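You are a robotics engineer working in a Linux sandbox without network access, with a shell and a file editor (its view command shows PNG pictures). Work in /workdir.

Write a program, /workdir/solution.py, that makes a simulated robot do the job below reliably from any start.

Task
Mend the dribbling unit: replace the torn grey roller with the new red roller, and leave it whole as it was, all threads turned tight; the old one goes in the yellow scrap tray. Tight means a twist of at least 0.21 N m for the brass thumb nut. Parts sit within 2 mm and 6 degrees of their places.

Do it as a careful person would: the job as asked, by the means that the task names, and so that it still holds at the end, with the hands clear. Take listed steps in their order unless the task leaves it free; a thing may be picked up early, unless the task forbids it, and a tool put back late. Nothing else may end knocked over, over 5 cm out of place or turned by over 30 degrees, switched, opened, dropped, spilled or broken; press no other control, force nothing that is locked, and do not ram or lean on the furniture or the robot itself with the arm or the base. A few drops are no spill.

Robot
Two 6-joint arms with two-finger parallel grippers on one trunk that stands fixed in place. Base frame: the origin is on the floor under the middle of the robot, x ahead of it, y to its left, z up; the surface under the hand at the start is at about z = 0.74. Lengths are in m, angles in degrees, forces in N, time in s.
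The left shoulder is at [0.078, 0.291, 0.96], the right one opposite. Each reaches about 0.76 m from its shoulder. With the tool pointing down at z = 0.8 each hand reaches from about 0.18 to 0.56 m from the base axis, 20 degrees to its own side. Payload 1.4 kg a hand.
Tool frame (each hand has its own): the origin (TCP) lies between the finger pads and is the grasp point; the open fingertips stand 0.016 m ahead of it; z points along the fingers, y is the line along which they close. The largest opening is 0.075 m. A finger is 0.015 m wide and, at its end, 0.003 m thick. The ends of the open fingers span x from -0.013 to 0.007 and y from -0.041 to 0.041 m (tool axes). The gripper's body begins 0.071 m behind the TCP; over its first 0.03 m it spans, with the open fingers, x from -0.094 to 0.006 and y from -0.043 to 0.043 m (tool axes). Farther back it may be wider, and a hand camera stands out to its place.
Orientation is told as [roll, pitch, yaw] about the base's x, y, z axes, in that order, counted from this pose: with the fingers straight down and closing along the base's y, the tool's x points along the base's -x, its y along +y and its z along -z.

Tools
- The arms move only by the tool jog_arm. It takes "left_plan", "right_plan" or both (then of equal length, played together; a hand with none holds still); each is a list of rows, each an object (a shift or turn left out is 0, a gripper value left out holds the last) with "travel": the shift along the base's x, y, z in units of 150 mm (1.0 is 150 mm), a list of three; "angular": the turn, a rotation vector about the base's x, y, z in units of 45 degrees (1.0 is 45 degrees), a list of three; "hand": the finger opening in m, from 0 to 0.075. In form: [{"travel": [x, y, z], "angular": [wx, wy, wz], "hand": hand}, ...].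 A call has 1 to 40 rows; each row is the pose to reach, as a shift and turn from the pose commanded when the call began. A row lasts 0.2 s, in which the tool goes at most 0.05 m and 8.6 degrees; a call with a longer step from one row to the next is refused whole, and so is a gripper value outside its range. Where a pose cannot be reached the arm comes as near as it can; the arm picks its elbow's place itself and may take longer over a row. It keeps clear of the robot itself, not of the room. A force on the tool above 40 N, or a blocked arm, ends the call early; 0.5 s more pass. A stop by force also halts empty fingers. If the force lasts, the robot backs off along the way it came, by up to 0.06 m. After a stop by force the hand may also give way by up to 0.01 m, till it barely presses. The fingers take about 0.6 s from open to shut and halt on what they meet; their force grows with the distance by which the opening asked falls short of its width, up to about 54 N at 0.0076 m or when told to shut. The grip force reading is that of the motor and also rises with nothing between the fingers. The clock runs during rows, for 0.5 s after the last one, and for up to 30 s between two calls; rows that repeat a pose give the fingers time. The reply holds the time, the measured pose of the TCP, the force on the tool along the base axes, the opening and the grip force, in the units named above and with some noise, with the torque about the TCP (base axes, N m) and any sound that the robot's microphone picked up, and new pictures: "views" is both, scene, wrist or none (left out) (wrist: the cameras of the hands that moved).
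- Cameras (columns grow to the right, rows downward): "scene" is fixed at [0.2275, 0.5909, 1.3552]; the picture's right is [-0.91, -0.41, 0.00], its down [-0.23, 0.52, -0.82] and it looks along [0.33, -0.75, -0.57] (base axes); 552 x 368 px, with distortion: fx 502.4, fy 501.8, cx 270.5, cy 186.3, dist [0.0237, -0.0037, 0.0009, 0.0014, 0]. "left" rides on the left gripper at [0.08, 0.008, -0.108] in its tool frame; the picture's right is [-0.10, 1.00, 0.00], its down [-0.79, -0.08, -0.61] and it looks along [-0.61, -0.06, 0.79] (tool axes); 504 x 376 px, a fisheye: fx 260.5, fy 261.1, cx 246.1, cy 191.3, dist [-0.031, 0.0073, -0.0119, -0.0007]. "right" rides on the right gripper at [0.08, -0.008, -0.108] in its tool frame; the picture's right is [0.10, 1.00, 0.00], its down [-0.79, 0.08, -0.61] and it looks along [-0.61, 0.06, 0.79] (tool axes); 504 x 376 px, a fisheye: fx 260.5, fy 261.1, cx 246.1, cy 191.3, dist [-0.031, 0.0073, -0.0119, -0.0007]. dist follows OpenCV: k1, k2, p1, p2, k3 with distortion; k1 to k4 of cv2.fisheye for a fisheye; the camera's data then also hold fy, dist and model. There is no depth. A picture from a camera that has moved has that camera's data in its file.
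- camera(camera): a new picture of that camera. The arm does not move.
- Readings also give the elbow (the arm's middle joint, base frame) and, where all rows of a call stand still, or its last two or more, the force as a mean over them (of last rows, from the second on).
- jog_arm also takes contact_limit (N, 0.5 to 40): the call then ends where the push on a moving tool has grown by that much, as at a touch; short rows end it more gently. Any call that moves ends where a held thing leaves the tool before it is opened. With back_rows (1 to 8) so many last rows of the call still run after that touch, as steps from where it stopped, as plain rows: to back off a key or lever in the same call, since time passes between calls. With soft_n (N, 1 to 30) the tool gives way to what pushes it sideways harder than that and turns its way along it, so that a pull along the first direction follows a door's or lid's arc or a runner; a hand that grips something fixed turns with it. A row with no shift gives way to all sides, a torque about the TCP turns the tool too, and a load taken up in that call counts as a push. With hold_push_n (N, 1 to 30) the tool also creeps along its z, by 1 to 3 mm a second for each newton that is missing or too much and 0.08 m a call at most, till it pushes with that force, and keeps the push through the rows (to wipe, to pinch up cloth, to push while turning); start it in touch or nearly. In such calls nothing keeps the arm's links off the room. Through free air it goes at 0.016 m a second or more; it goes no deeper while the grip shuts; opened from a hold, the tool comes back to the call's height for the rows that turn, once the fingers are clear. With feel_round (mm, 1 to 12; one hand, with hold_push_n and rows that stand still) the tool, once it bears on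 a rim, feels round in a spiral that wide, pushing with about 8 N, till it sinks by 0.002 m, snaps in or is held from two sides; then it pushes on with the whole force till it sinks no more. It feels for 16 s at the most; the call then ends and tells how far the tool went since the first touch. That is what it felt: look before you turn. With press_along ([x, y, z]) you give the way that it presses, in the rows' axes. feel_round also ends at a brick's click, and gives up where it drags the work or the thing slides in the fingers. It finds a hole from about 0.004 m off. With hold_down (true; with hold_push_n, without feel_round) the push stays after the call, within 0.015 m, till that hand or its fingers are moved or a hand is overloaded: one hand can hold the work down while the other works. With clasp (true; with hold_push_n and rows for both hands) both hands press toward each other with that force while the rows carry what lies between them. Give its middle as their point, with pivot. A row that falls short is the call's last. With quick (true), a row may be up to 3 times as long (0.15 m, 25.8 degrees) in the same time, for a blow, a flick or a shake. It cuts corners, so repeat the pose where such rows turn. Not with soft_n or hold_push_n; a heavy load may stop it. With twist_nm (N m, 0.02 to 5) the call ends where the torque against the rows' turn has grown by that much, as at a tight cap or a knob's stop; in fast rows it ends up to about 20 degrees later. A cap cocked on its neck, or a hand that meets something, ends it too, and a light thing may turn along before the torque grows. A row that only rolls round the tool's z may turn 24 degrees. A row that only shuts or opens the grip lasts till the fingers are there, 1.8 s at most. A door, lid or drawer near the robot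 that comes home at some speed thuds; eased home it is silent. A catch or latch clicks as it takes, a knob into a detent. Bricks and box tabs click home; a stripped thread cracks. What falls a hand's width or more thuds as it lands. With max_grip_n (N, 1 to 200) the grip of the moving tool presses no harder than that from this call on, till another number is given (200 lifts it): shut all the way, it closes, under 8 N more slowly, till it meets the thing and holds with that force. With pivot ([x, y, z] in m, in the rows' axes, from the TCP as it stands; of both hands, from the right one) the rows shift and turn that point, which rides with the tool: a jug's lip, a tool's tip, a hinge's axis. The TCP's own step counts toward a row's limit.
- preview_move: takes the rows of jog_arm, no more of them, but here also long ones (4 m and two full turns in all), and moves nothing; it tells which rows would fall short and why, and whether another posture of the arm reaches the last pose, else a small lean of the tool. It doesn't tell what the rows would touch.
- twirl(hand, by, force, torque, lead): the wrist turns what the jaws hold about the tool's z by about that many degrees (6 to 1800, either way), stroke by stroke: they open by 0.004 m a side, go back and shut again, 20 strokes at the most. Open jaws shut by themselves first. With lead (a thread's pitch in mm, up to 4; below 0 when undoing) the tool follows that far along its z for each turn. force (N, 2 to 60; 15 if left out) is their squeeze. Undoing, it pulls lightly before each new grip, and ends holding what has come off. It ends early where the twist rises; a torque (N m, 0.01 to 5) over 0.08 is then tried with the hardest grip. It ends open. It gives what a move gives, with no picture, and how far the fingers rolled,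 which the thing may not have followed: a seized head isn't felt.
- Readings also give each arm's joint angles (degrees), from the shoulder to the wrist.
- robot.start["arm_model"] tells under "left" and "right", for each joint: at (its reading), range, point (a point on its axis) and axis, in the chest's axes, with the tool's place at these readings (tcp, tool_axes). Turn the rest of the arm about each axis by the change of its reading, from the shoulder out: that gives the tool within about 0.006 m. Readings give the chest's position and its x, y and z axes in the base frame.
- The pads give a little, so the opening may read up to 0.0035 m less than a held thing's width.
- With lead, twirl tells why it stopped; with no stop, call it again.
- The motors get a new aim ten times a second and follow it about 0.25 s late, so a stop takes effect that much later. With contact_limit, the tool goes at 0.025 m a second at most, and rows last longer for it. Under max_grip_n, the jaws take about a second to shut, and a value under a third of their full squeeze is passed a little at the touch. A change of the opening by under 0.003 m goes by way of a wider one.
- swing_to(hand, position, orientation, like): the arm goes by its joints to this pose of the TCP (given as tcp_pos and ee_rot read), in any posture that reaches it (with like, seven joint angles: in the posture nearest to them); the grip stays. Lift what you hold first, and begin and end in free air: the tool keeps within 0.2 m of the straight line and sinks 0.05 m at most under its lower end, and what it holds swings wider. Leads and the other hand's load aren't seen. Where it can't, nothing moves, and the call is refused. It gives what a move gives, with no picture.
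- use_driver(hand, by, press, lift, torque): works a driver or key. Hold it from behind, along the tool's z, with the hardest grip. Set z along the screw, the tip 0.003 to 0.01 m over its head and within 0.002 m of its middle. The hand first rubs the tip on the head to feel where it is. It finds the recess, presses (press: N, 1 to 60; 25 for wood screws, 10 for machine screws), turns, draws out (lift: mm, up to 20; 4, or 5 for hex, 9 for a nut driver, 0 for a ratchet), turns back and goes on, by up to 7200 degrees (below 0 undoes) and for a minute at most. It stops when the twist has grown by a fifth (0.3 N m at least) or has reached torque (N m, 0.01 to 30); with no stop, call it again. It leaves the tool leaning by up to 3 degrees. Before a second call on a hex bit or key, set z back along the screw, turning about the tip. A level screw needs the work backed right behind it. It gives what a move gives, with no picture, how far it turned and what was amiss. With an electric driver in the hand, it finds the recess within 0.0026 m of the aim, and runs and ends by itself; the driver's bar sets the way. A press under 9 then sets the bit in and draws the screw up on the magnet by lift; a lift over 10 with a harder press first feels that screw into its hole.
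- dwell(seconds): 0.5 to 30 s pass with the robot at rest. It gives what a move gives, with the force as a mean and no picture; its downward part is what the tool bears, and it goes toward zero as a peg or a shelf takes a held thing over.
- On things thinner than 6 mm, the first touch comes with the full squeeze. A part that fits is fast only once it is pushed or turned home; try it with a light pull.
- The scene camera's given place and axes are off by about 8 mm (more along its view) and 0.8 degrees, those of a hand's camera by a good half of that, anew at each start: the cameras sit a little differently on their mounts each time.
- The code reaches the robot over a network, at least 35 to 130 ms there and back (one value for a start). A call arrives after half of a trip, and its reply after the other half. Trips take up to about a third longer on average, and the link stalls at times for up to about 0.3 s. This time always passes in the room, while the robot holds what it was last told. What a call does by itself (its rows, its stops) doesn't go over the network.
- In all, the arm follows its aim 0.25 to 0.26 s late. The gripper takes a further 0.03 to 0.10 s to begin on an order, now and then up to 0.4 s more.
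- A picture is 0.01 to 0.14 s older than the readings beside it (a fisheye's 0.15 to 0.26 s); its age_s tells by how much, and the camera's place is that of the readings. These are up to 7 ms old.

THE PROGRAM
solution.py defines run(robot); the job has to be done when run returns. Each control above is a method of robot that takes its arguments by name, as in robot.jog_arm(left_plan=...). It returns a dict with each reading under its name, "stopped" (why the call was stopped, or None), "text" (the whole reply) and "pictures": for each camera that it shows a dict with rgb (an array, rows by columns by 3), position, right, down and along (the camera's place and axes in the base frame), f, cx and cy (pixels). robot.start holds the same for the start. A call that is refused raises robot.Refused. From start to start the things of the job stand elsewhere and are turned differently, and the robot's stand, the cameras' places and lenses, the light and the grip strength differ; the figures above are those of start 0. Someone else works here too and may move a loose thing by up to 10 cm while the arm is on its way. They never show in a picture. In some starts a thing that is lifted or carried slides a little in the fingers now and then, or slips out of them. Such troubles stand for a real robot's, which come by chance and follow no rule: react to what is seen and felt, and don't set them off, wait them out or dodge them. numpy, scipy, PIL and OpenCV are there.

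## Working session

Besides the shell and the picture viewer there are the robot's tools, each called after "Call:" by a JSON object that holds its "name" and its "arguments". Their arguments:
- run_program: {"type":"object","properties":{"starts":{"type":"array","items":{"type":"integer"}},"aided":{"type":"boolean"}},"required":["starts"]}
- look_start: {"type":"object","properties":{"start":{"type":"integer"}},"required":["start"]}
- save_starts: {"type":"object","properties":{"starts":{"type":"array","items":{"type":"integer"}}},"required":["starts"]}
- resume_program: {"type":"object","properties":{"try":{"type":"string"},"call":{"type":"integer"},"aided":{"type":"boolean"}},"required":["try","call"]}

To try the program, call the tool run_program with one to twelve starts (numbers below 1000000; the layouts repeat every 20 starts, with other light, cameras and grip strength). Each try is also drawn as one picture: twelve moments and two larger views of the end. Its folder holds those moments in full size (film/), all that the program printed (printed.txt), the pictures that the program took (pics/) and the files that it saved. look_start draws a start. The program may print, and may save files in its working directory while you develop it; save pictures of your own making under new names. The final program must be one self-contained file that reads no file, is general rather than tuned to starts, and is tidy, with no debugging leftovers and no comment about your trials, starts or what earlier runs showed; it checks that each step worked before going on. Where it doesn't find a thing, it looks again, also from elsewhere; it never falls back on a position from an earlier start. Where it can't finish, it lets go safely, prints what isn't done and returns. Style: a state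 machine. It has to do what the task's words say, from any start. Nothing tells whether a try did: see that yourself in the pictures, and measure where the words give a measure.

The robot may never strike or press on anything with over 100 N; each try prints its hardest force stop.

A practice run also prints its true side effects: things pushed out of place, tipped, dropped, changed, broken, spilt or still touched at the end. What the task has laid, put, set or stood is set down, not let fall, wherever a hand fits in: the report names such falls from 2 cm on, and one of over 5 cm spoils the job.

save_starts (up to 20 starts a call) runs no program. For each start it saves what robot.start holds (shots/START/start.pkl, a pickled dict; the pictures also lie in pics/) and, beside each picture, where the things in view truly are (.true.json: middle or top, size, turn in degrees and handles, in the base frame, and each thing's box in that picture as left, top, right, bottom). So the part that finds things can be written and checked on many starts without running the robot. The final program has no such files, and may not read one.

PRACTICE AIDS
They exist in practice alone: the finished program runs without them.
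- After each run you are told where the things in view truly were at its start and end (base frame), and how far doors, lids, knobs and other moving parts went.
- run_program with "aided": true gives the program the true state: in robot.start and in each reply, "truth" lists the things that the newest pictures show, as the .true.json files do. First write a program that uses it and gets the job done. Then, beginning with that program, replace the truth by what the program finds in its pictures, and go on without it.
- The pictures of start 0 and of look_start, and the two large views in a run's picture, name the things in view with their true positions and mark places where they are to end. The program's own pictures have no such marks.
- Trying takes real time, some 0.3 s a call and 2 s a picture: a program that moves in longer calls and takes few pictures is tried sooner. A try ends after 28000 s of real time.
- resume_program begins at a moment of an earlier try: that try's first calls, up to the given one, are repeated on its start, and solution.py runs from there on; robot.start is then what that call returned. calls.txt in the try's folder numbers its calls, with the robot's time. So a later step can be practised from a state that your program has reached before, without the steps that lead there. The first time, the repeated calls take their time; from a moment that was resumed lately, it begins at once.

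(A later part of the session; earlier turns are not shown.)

View /workdir/v/a.png

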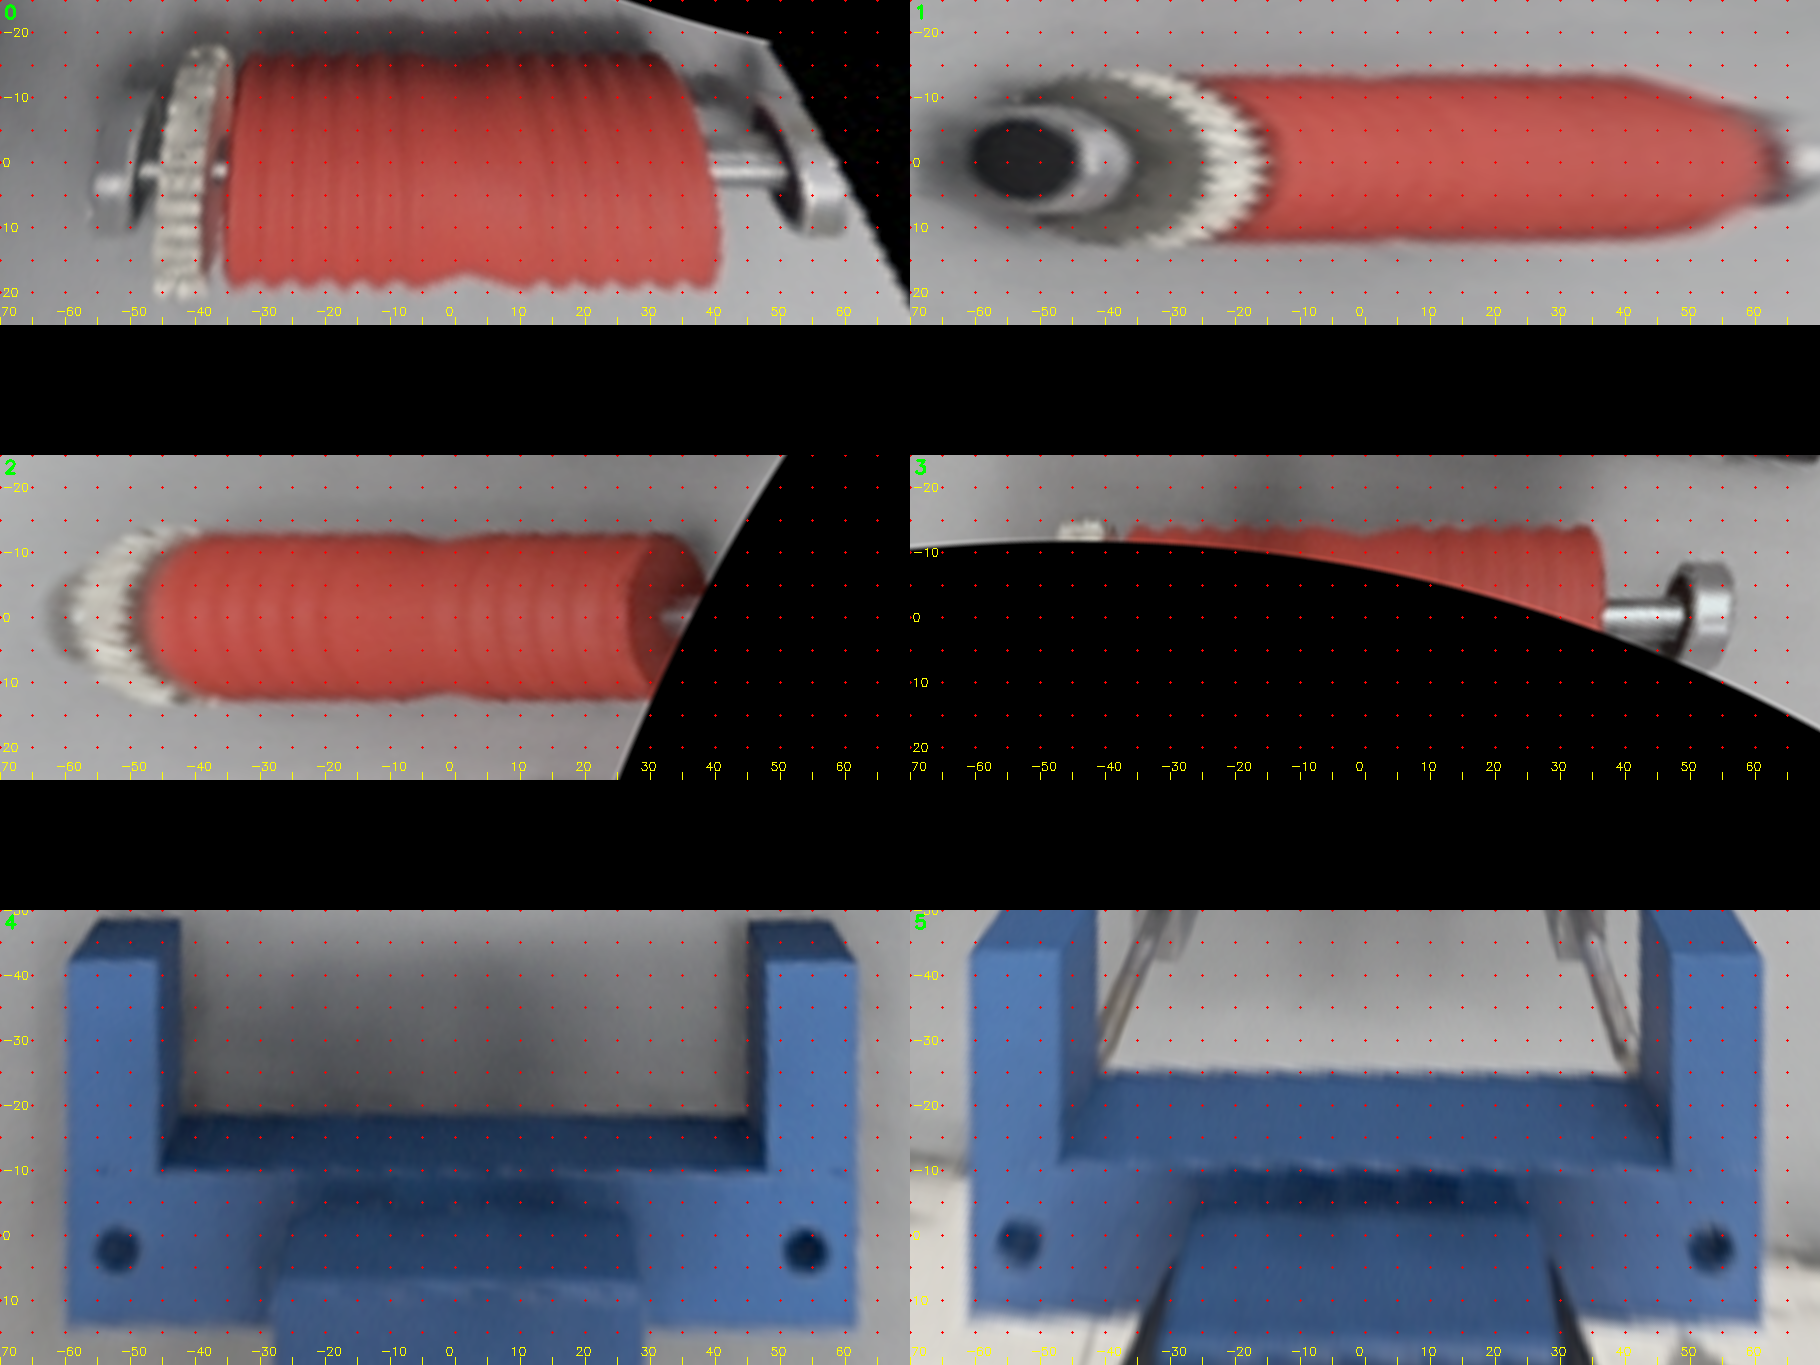

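View /workdir/v/b.png

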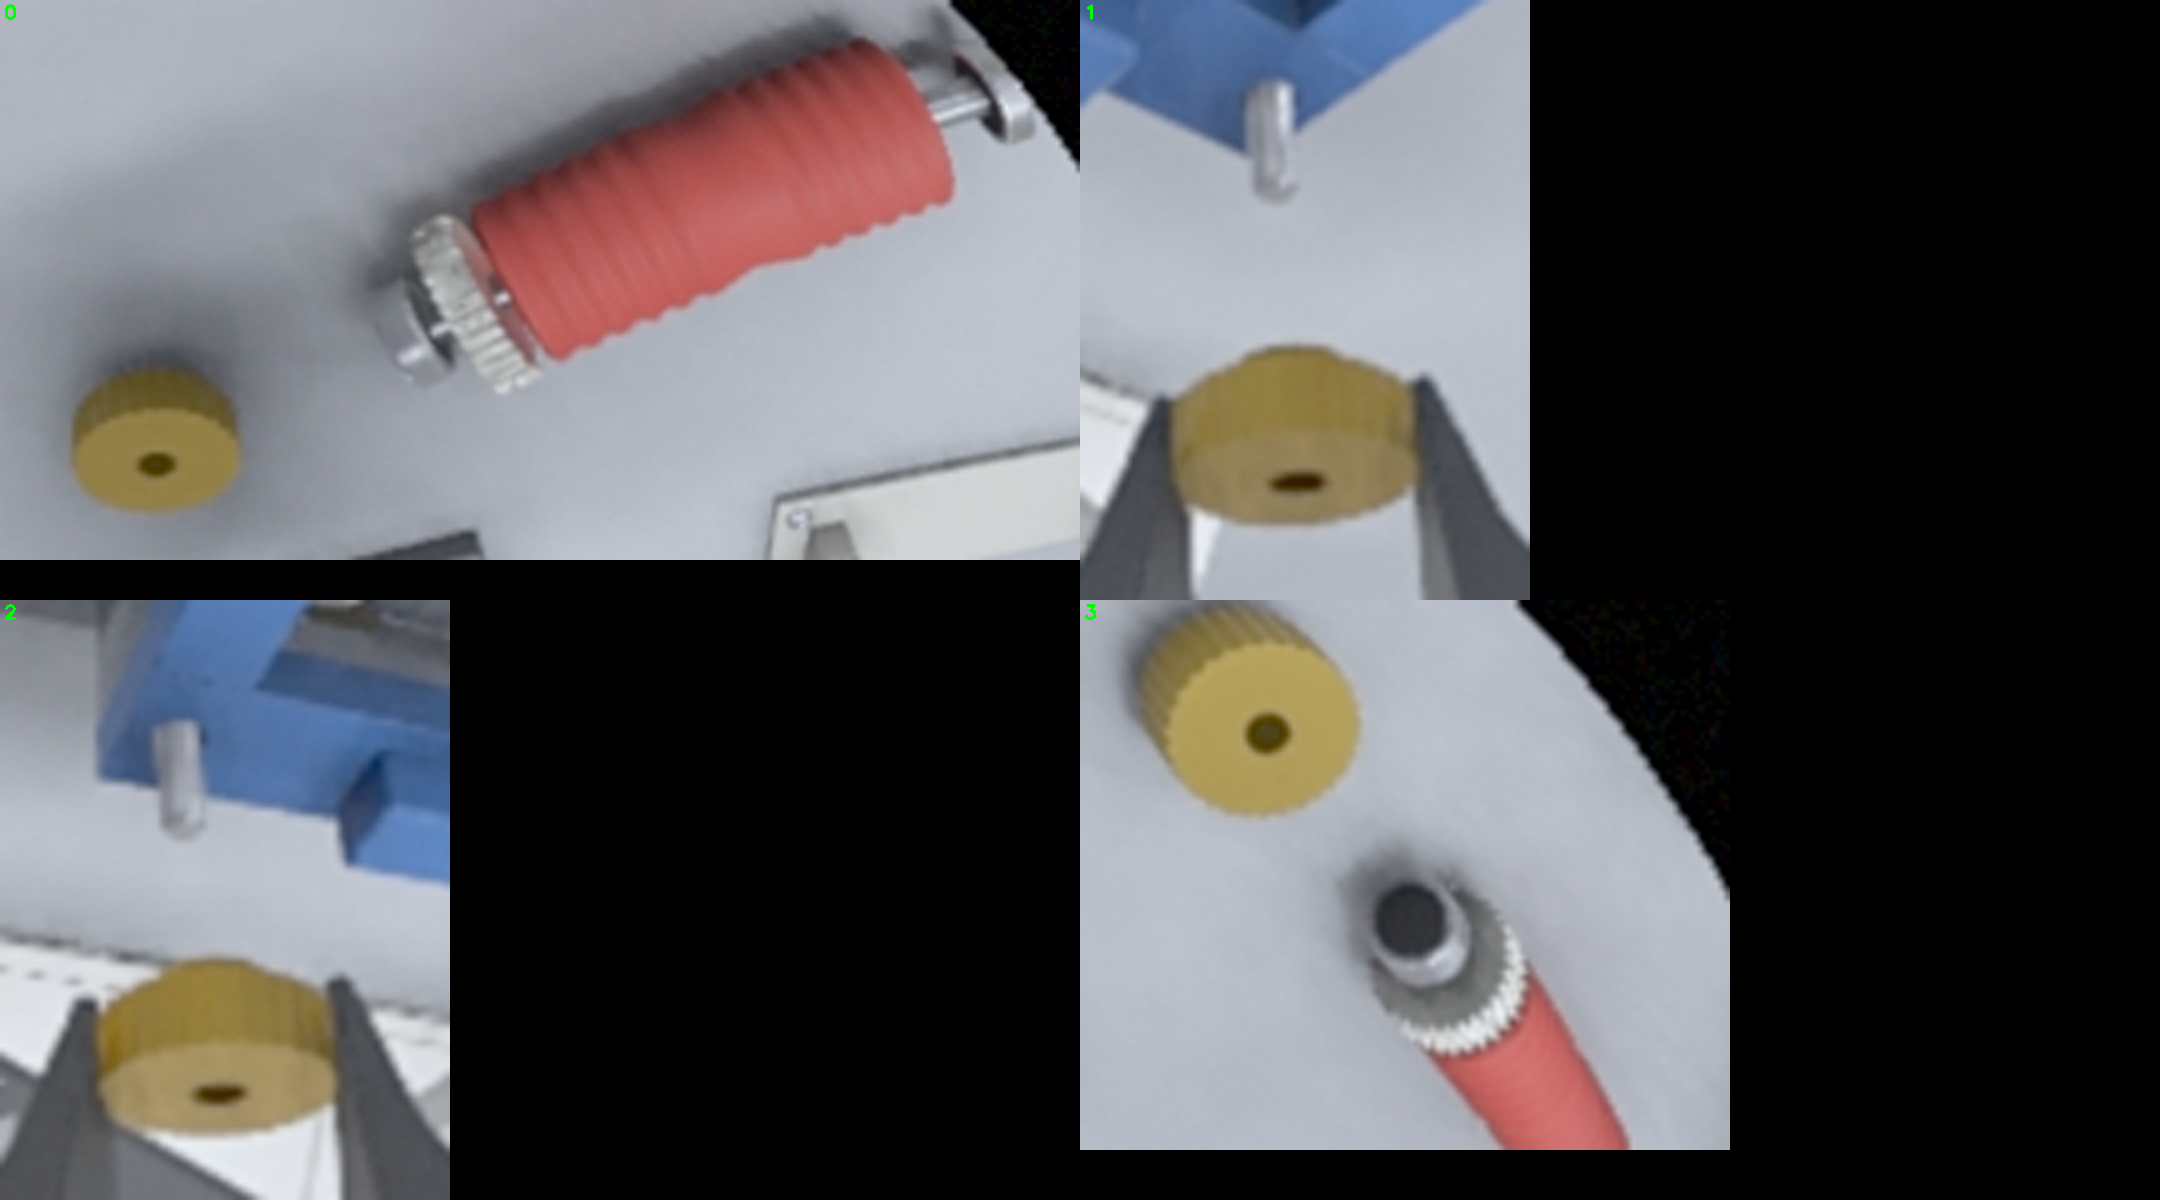

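```bash
cd /workdir && ls -la . src dev runs && wc -l src/*.py && cat src/a_geo.py src/b_model.py src/c_parts.py
```

```text
.:
total 80
drwxr-xr-x 10 agent agent  4096 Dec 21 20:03 .
drwxr-xr-x 22 root  root   4096 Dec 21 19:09 ..
drwxr-xr-x  2 agent agent  4096 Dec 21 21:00 ckpt
drwxr-xr-x  2 agent agent  4096 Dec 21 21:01 dev
drwxr-xr-x  2 agent agent  4096 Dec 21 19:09 pics
drwxr-xr-x 21 agent agent  4096 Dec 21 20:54 runs
drwxr-xr-x 22 agent agent  4096 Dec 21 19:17 shots
-rw-r--r--  1 agent agent 38710 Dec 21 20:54 solution.py
drwxr-xr-x  2 agent agent  4096 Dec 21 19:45 src
drwxr-xr-x  3 agent agent  4096 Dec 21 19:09 start0
drwxr-xr-x  2 agent agent  4096 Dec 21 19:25 v

dev:
total 144
drwxr-xr-x  2 agent agent 4096 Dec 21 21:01 .
drwxr-xr-x 10 agent agent 4096 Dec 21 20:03 ..
-rw-r--r--  1 agent agent  633 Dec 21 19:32 an2.py
-rw-r--r--  1 agent agent 1702 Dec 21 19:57 an4.py
-rw-r--r--  1 agent agent 1870 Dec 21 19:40 ba.py
-rw-r--r--  1 agent agent 3188 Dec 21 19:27 ba0.py
-rw-r--r--  1 agent agent 1860 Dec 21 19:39 ba1.py
-rw-r--r--  1 agent agent  717 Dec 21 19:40 ba2.py
-rw-r--r--  1 agent agent 1870 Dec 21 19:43 ba3.py
-rw-r--r--  1 agent agent 1453 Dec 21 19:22 base.py
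-rw-r--r--  1 agent agent  759 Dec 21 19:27 cam.py
-rw-r--r--  1 agent agent  678 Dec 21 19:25 crop.py
-rw-r--r--  1 agent agent 1648 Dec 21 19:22 kin.py
-rw-r--r--  1 agent agent 2046 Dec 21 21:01 lib.py
-rwxr-xr-x  1 agent agent   77 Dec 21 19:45 mk.sh
-rw-r--r--  1 agent agent  742 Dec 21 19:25 mont.py
-rw-r--r--  1 agent agent  806 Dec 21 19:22 p1.py
-rw-r--r--  1 agent agent 4231 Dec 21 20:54 p10.py
-rw-r--r--  1 agent agent 2104 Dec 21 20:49 p11.py
-rw-r--r--  1 agent agent 1206 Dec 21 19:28 p2.py
-rw-r--r--  1 agent agent 2017 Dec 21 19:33 p3.py
-rw-r--r--  1 agent agent 1298 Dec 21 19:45 p4.py
-rw-r--r--  1 agent agent 1214 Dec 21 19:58 p5.py
-rw-r--r--  1 agent agent 1619 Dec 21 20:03 p6.py
-rw-r--r--  1 agent agent 1254 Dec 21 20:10 p7.py
-rw-r--r--  1 agent agent 2309 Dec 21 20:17 p8.py
-rw-r--r--  1 agent agent  977 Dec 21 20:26 p9.py
-rw-r--r--  1 agent agent 1282 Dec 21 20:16 q1.py
-rw-r--r--  1 agent agent  680 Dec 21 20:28 q2.py
-rw-r--r--  1 agent agent  402 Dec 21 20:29 q3.py
-rw-r--r--  1 agent agent  668 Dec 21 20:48 q4.py
-rw-r--r--  1 agent agent  458 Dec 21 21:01 q5.py
-rw-r--r--  1 agent agent  210 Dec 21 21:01 q6.py
-rw-r--r--  1 agent agent  924 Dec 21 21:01 q7.py
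-rw-r--r--  1 agent agent 3604 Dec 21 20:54 tlib.py

runs:
total 84
drwxr-xr-x 21 agent agent 4096 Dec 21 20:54 .
drwxr-xr-x 10 agent agent 4096 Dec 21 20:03 ..
drwxr-xr-x  3 agent agent 4096 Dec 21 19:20 002_start19
drwxr-xr-x  4 agent agent 4096 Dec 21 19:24 003_start2
drwxr-xr-x  4 agent agent 4096 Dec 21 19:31 004_start2
drwxr-xr-x  4 agent agent 4096 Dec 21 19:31 004_start7
drwxr-xr-x  4 agent agent 4096 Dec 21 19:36 005_start2
drwxr-xr-x  4 agent agent 4096 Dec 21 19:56 006_start2
drwxr-xr-x  4 agent agent 4096 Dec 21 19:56 006_start6
drwxr-xr-x  4 agent agent 4096 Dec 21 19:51 006_start7
drwxr-xr-x  4 agent agent 4096 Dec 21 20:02 007_start2
drwxr-xr-x  4 agent agent 4096 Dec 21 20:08 008_start2
drwxr-xr-x  4 agent agent 4096 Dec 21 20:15 009_start2
drwxr-xr-x  4 agent agent 4096 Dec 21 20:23 010_start2
drwxr-xr-x  4 agent agent 4096 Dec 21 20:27 011_start2
drwxr-xr-x  4 agent agent 4096 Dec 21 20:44 012_start2
drwxr-xr-x  4 agent agent 4096 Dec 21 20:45 012_start7
drwxr-xr-x  4 agent agent 4096 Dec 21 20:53 013_start2
drwxr-xr-x  4 agent agent 4096 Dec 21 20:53 013_start9
drwxr-xr-x  4 agent agent 4096 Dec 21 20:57 014_start2
drwxr-xr-x  4 agent agent 4096 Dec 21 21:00 014_start7

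src:
total 48
drwxr-xr-x  2 agent agent  4096 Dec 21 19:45 .
drwxr-xr-x 10 agent agent  4096 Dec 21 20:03 ..
-rw-r--r--  1 agent agent  2390 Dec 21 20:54 a_geo.py
-rw-r--r--  1 agent agent  6191 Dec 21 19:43 b_model.py
-rw-r--r--  1 agent agent  1559 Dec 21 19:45 c_parts.py
-rw-r--r--  1 agent agent 10796 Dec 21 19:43 d_vis.py
-rw-r--r--  1 agent agent  9939 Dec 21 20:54 e_arm.py
   89 src/a_geo.py
  132 src/b_model.py
   31 src/c_parts.py
  198 src/d_vis.py
  202 src/e_arm.py
  652 total
"""Mend the dribbling unit: swap the torn grey roller for the new red one.

The wrist cameras fit edge models of the unit and its parts to every picture, which gives the
hand's true place whatever the joint readings say. A state machine takes the unit apart, swaps
the roller, puts the unit together again and checks each step by sight or by touch.
"""
import itertools
import re

import cv2
import numpy as np
from scipy import ndimage
from scipy.spatial import ConvexHull
from scipy.spatial.transform import Rotation

MM = 0.001
TABLE_Z = 0.74
X, Y, Z = np.eye(3)
FINGERS_DOWN = np.diag([-1.0, 1.0, -1.0])


# ---------------------------------------------------------------------------------- geometry

def vec(*millimetres):
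    return np.array(millimetres, float) * MM


def norm(v):
    return float(np.linalg.norm(v))


def unit_vector(v):
    return v / (np.linalg.norm(v, axis=-1, keepdims=True) + 1e-12)


def wrap(degrees):
    return (degrees + 180) % 360 - 180


def turn(rotvec):
    return Rotation.from_rotvec(rotvec).as_matrix()


def rotvec_of(matrix):
    return Rotation.from_matrix(matrix).as_rotvec()


def pose(position=(0, 0, 0), rotation=np.eye(3)):
    result = np.eye(4)
    result[:3, :3], result[:3, 3] = rotation, position
    return result


def inverse(frame):
    return pose(-frame[:3, :3].T @ frame[:3, 3], frame[:3, :3].T)


def apply(frame, points):
    return points @ frame[:3, :3].T + frame[:3, 3]


def upright(position, yaw=0.0):
    return pose(position, turn(Z * np.radians(yaw)))


def yaw_of(frame):
    return float(np.degrees(np.arctan2(-frame[0, 1], frame[1, 1])))


def shifted(frame, shift):
    return pose(frame[:3, 3] + shift, frame[:3, :3])


def nudged(frame, twist, about=None):
    """The frame turned by twist[3:] about a point (its origin by default), then shifted."""
    about = frame[:3, 3] if about is None else about
    rotation = turn(twist[3:])
    return pose(about + twist[:3] + rotation @ (frame[:3, 3] - about), rotation @ frame[:3, :3])


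def difference(goal, frame):
    """The twist by which nudged() takes the frame to the goal."""
    return np.r_[goal[:3, 3] - frame[:3, 3], rotvec_of(goal[:3, :3] @ frame[:3, :3].T)]


def tool_axes(yaw, lean):
    """Fingers down, leaning forward by lean about the line on which they close."""
    return turn(Z * np.radians(yaw)) @ turn(-Y * np.radians(lean)) @ FINGERS_DOWN


# ------------------------------------------------------------------------------ shape models

NOTHING, STEEL, DARK, BLUE, BRASS, RED, WHITE, YELLOW, FINGER = range(9)
EDGE_STEP = 1.5 * MM


class Solid:
    """A convex body bounded by planes and, if it is a cylinder, by its round wall."""

    def __init__(self, planes, colour, ridges=(), axis=None, centre=None, radius=None, span=None):
        self.planes, self.colour, self.ridges = np.array(planes, float), colour, ridges
        self.axis, self.centre, self.radius, self.span = axis, centre, radius, span

    def radial(self, vectors):
        return vectors - (vectors @ self.axis)[..., None] * self.axis

    def contains(self, points):
        inside = (points @ self.planes[:, :3].T + self.planes[:, 3] <= 0).all(axis=1)
        if self.axis is not None:
            inside &= np.linalg.norm(self.radial(points - self.centre), axis=1) <= self.radius
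        return inside

    def hit(self, eye, rays):
        """How far each ray goes before it enters the body; infinite if it misses."""
        slope = rays @ self.planes[:, :3].T
        reach = -(self.planes[:, :3] @ eye + self.planes[:, 3]) / np.where(slope == 0, 1e-12, slope)
        enter = np.where(slope < 0, reach, -np.inf).max(axis=1)
        leave = np.where(slope >= 0, reach, np.inf).min(axis=1)
        if self.axis is not None:
            start, across = self.radial(eye - self.centre), self.radial(rays)
            a, b = (across ** 2).sum(axis=1) + 1e-12, across @ start
            square = b * b - a * (start @ start - self.radius ** 2)
            root = np.sqrt(np.maximum(square, 0))
            enter = np.where(square > 0, np.maximum(enter, (-b - root) / a), np.inf)
            leave = np.minimum(leave, (-b + root) / a)
        return np.where((enter < leave) & (enter > 0), enter, np.inf)

    def edges(self):
        """Points on the edges, with the outward normals of the two faces that meet there."""
        if self.axis is not None:
            first = np.roll(self.axis, 1)
            angles = np.linspace(0, 2 * np.pi, max(12, int(6.3 * self.radius / EDGE_STEP)), False)
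            out = np.outer(np.cos(angles), first) + np.outer(np.sin(angles), np.cross(self.axis, first))
            for end, sign in zip(self.span, (-1, 1)):
                yield (self.centre + end * self.axis + self.radius * out, out,
                       np.tile(sign * self.axis, (len(out), 1)))
        for start, end, first, second in self.ridges:
            points = points_along(start, end)
            yield points, np.tile(first, (len(points), 1)), np.tile(second, (len(points), 1))

    def outline(self, eye):
        """The two lines along which a cylinder's wall turns out of sight."""
        toward = self.radial(eye - self.centre)
        cosine = min(self.radius / norm(toward), 1.0)
        toward = unit_vector(toward)
        for sign in (-1, 1):
            out = cosine * toward + sign * np.sqrt(1 - cosine ** 2) * np.cross(self.axis, toward)
            yield points_along(*(self.centre + self.radius * out + end * self.axis for end in self.span))


def points_along(start, end):
    count = max(1, int(norm(end - start) / EDGE_STEP - 0.37))
    return start + np.outer((np.arange(count) + 1) / (count + 1), end - start)


def hull(colour, corners):
    corners = np.array(corners, float) * MM
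    skin, faces = ConvexHull(corners), {}
    for triangle, plane in zip(skin.simplices, skin.equations):
        for pair in itertools.combinations(sorted(triangle), 2):
            faces.setdefault(pair, []).append(plane[:3])
    ridges = [(corners[i], corners[j], first, second)
              for (i, j), (first, second) in sorted(faces.items()) if first @ second < 0.9]
    return Solid(np.unique(skin.equations.round(9), axis=0), colour, ridges)


def box(colour, xs, ys, zs):
    return hull(colour, list(itertools.product(xs, ys, zs)))


def cylinder(colour, axis, centre, radius, span):
    span = np.sort(span) * MM
    planes = [np.r_[-axis, span[0]], np.r_[axis, -span[1]]]
    return Solid(planes, colour, (), axis, vec(*centre), radius * MM, span)


class Shape:
    """A rigid thing made of solids; the blinds only hide what lies behind them."""

    def __init__(self, solids, blinds=()):
        self.solids, self.bodies = list(solids), list(solids) + list(blinds)
        points, tangents = [np.zeros((0, 3))], [np.zeros((0, 3))]
        for solid in self.solids:
            for spots, first, second in solid.edges():
                corner, left, right = (self.colour_at(spots + 0.3 * MM * way)
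                                       for way in (first + second, first - second, second - first))
                flush = (corner == NOTHING) & ((left == solid.colour) | (right == solid.colour))
                buried = (left != NOTHING) & (right != NOTHING)
                crease = (corner == solid.colour) & ~buried
                keep = ~(flush | buried | crease)
                points.append(spots[keep])
                tangents.append(unit_vector(np.cross(first, second))[keep])
        self.points, self.tangents = np.vstack(points), np.vstack(tangents)

    def colour_at(self, points):
        colours = np.full(len(points), NOTHING)
        for solid in self.solids:
            colours[solid.contains(points)] = solid.colour
        return colours

    def edge_points(self, eye):
        points, tangents = [self.points], [self.tangents]
        for solid in self.solids:
            if solid.axis is not None:
                for line in solid.outline(eye):
                    points.append(line)
                    tangents.append(np.tile(solid.axis, (len(line), 1)))
        return np.vstack(points), np.vstack(tangents)


def cast(scene, rays):
    """Distance and colour of what each ray from the camera meets first."""
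    depth, colours = np.full(len(rays), np.inf), np.full(len(rays), NOTHING)
    for shape, frame in scene:
        eye, local = inverse(frame)[:3, 3], rays @ frame[:3, :3]
        for solid in shape.bodies:
            reach = solid.hit(eye, local)
            nearer = reach < depth
            depth[nearer], colours[nearer] = reach[nearer], solid.colour
    return depth, colours


# The unit's frame lies on the table under the middle of its plate: y runs along the roller away
# from the gear, x from the roller toward the studs. All sizes are in millimetres.
SIDES = (-1, 1)
STUDS = {side: vec(17, 52 * side, 0) for side in SIDES}
CHEEK_TOP, BRIDGE_TOP, STUD_TOP = 46 * MM, 56 * MM, 69 * MM
ROLLER_SEAT = vec(-14, 0, 38)
NUT_WIDTH, RIB_WIDTH, ROLLER_WIDTH = 27.5 * MM, 16 * MM, 26 * MM

RIG = Shape(
    [box(DARK, (-48, 48), (-85, 85), (0, 7))]
    + [box(STEEL, (-30, 30), (47 * side, 59 * side), (7, 46)) for side in SIDES]
    + [cylinder(WHITE, Z, (41 * end, 78 * side, 0), 1.9, (6, 7.8)) for end in SIDES for side in SIDES],
    [box(STEEL, (-10, 15), (-47, 5), (8, 30))])
BRIDGE = Shape(
    [box(BLUE, (-12, 12), (-60, 60), (0, 10)), box(BLUE, (-8, 8), (-25.5, 25.5), (9, 21.7))]
    + [box(BLUE, (-44, -11), (46 * side, 60 * side), (0, 10)) for side in SIDES])
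NUT = Shape([cylinder(BRASS, Z, (0, 0, 0), 13.75, (5.3, 14.2))])
OLD_ROLLER = Shape([cylinder(STEEL, Y, (0, 0, 0), 13, (-46, 34))])

FINGER_TIP = [(6.3, 0, 16), (6.3, 2.9, 16), (-3.7, 0, 16), (-3.7, 2.9, 16)]
FINGER_NECK = [(6, 0, 3.4), (6, 5.4, 3.4), (-15, 0, 3.4), (-15, 2.9, 3.4)]
FINGER_ROOT = [(7, 0, -70), (7, 38, -58), (-62, 0, -70), (-40, 35, -60)]


def fingers(opening):
    def pair(corners):
        return [hull(FINGER, [(x, side * (y + opening / MM / 2), z) for x, y, z in corners]) for side in SIDES]
    return Shape(pair(FINGER_TIP + FINGER_NECK),
                 pair(FINGER_NECK + FINGER_ROOT) + [box(FINGER, (-90, 12), (-70, 70), (-100, -58))])
```

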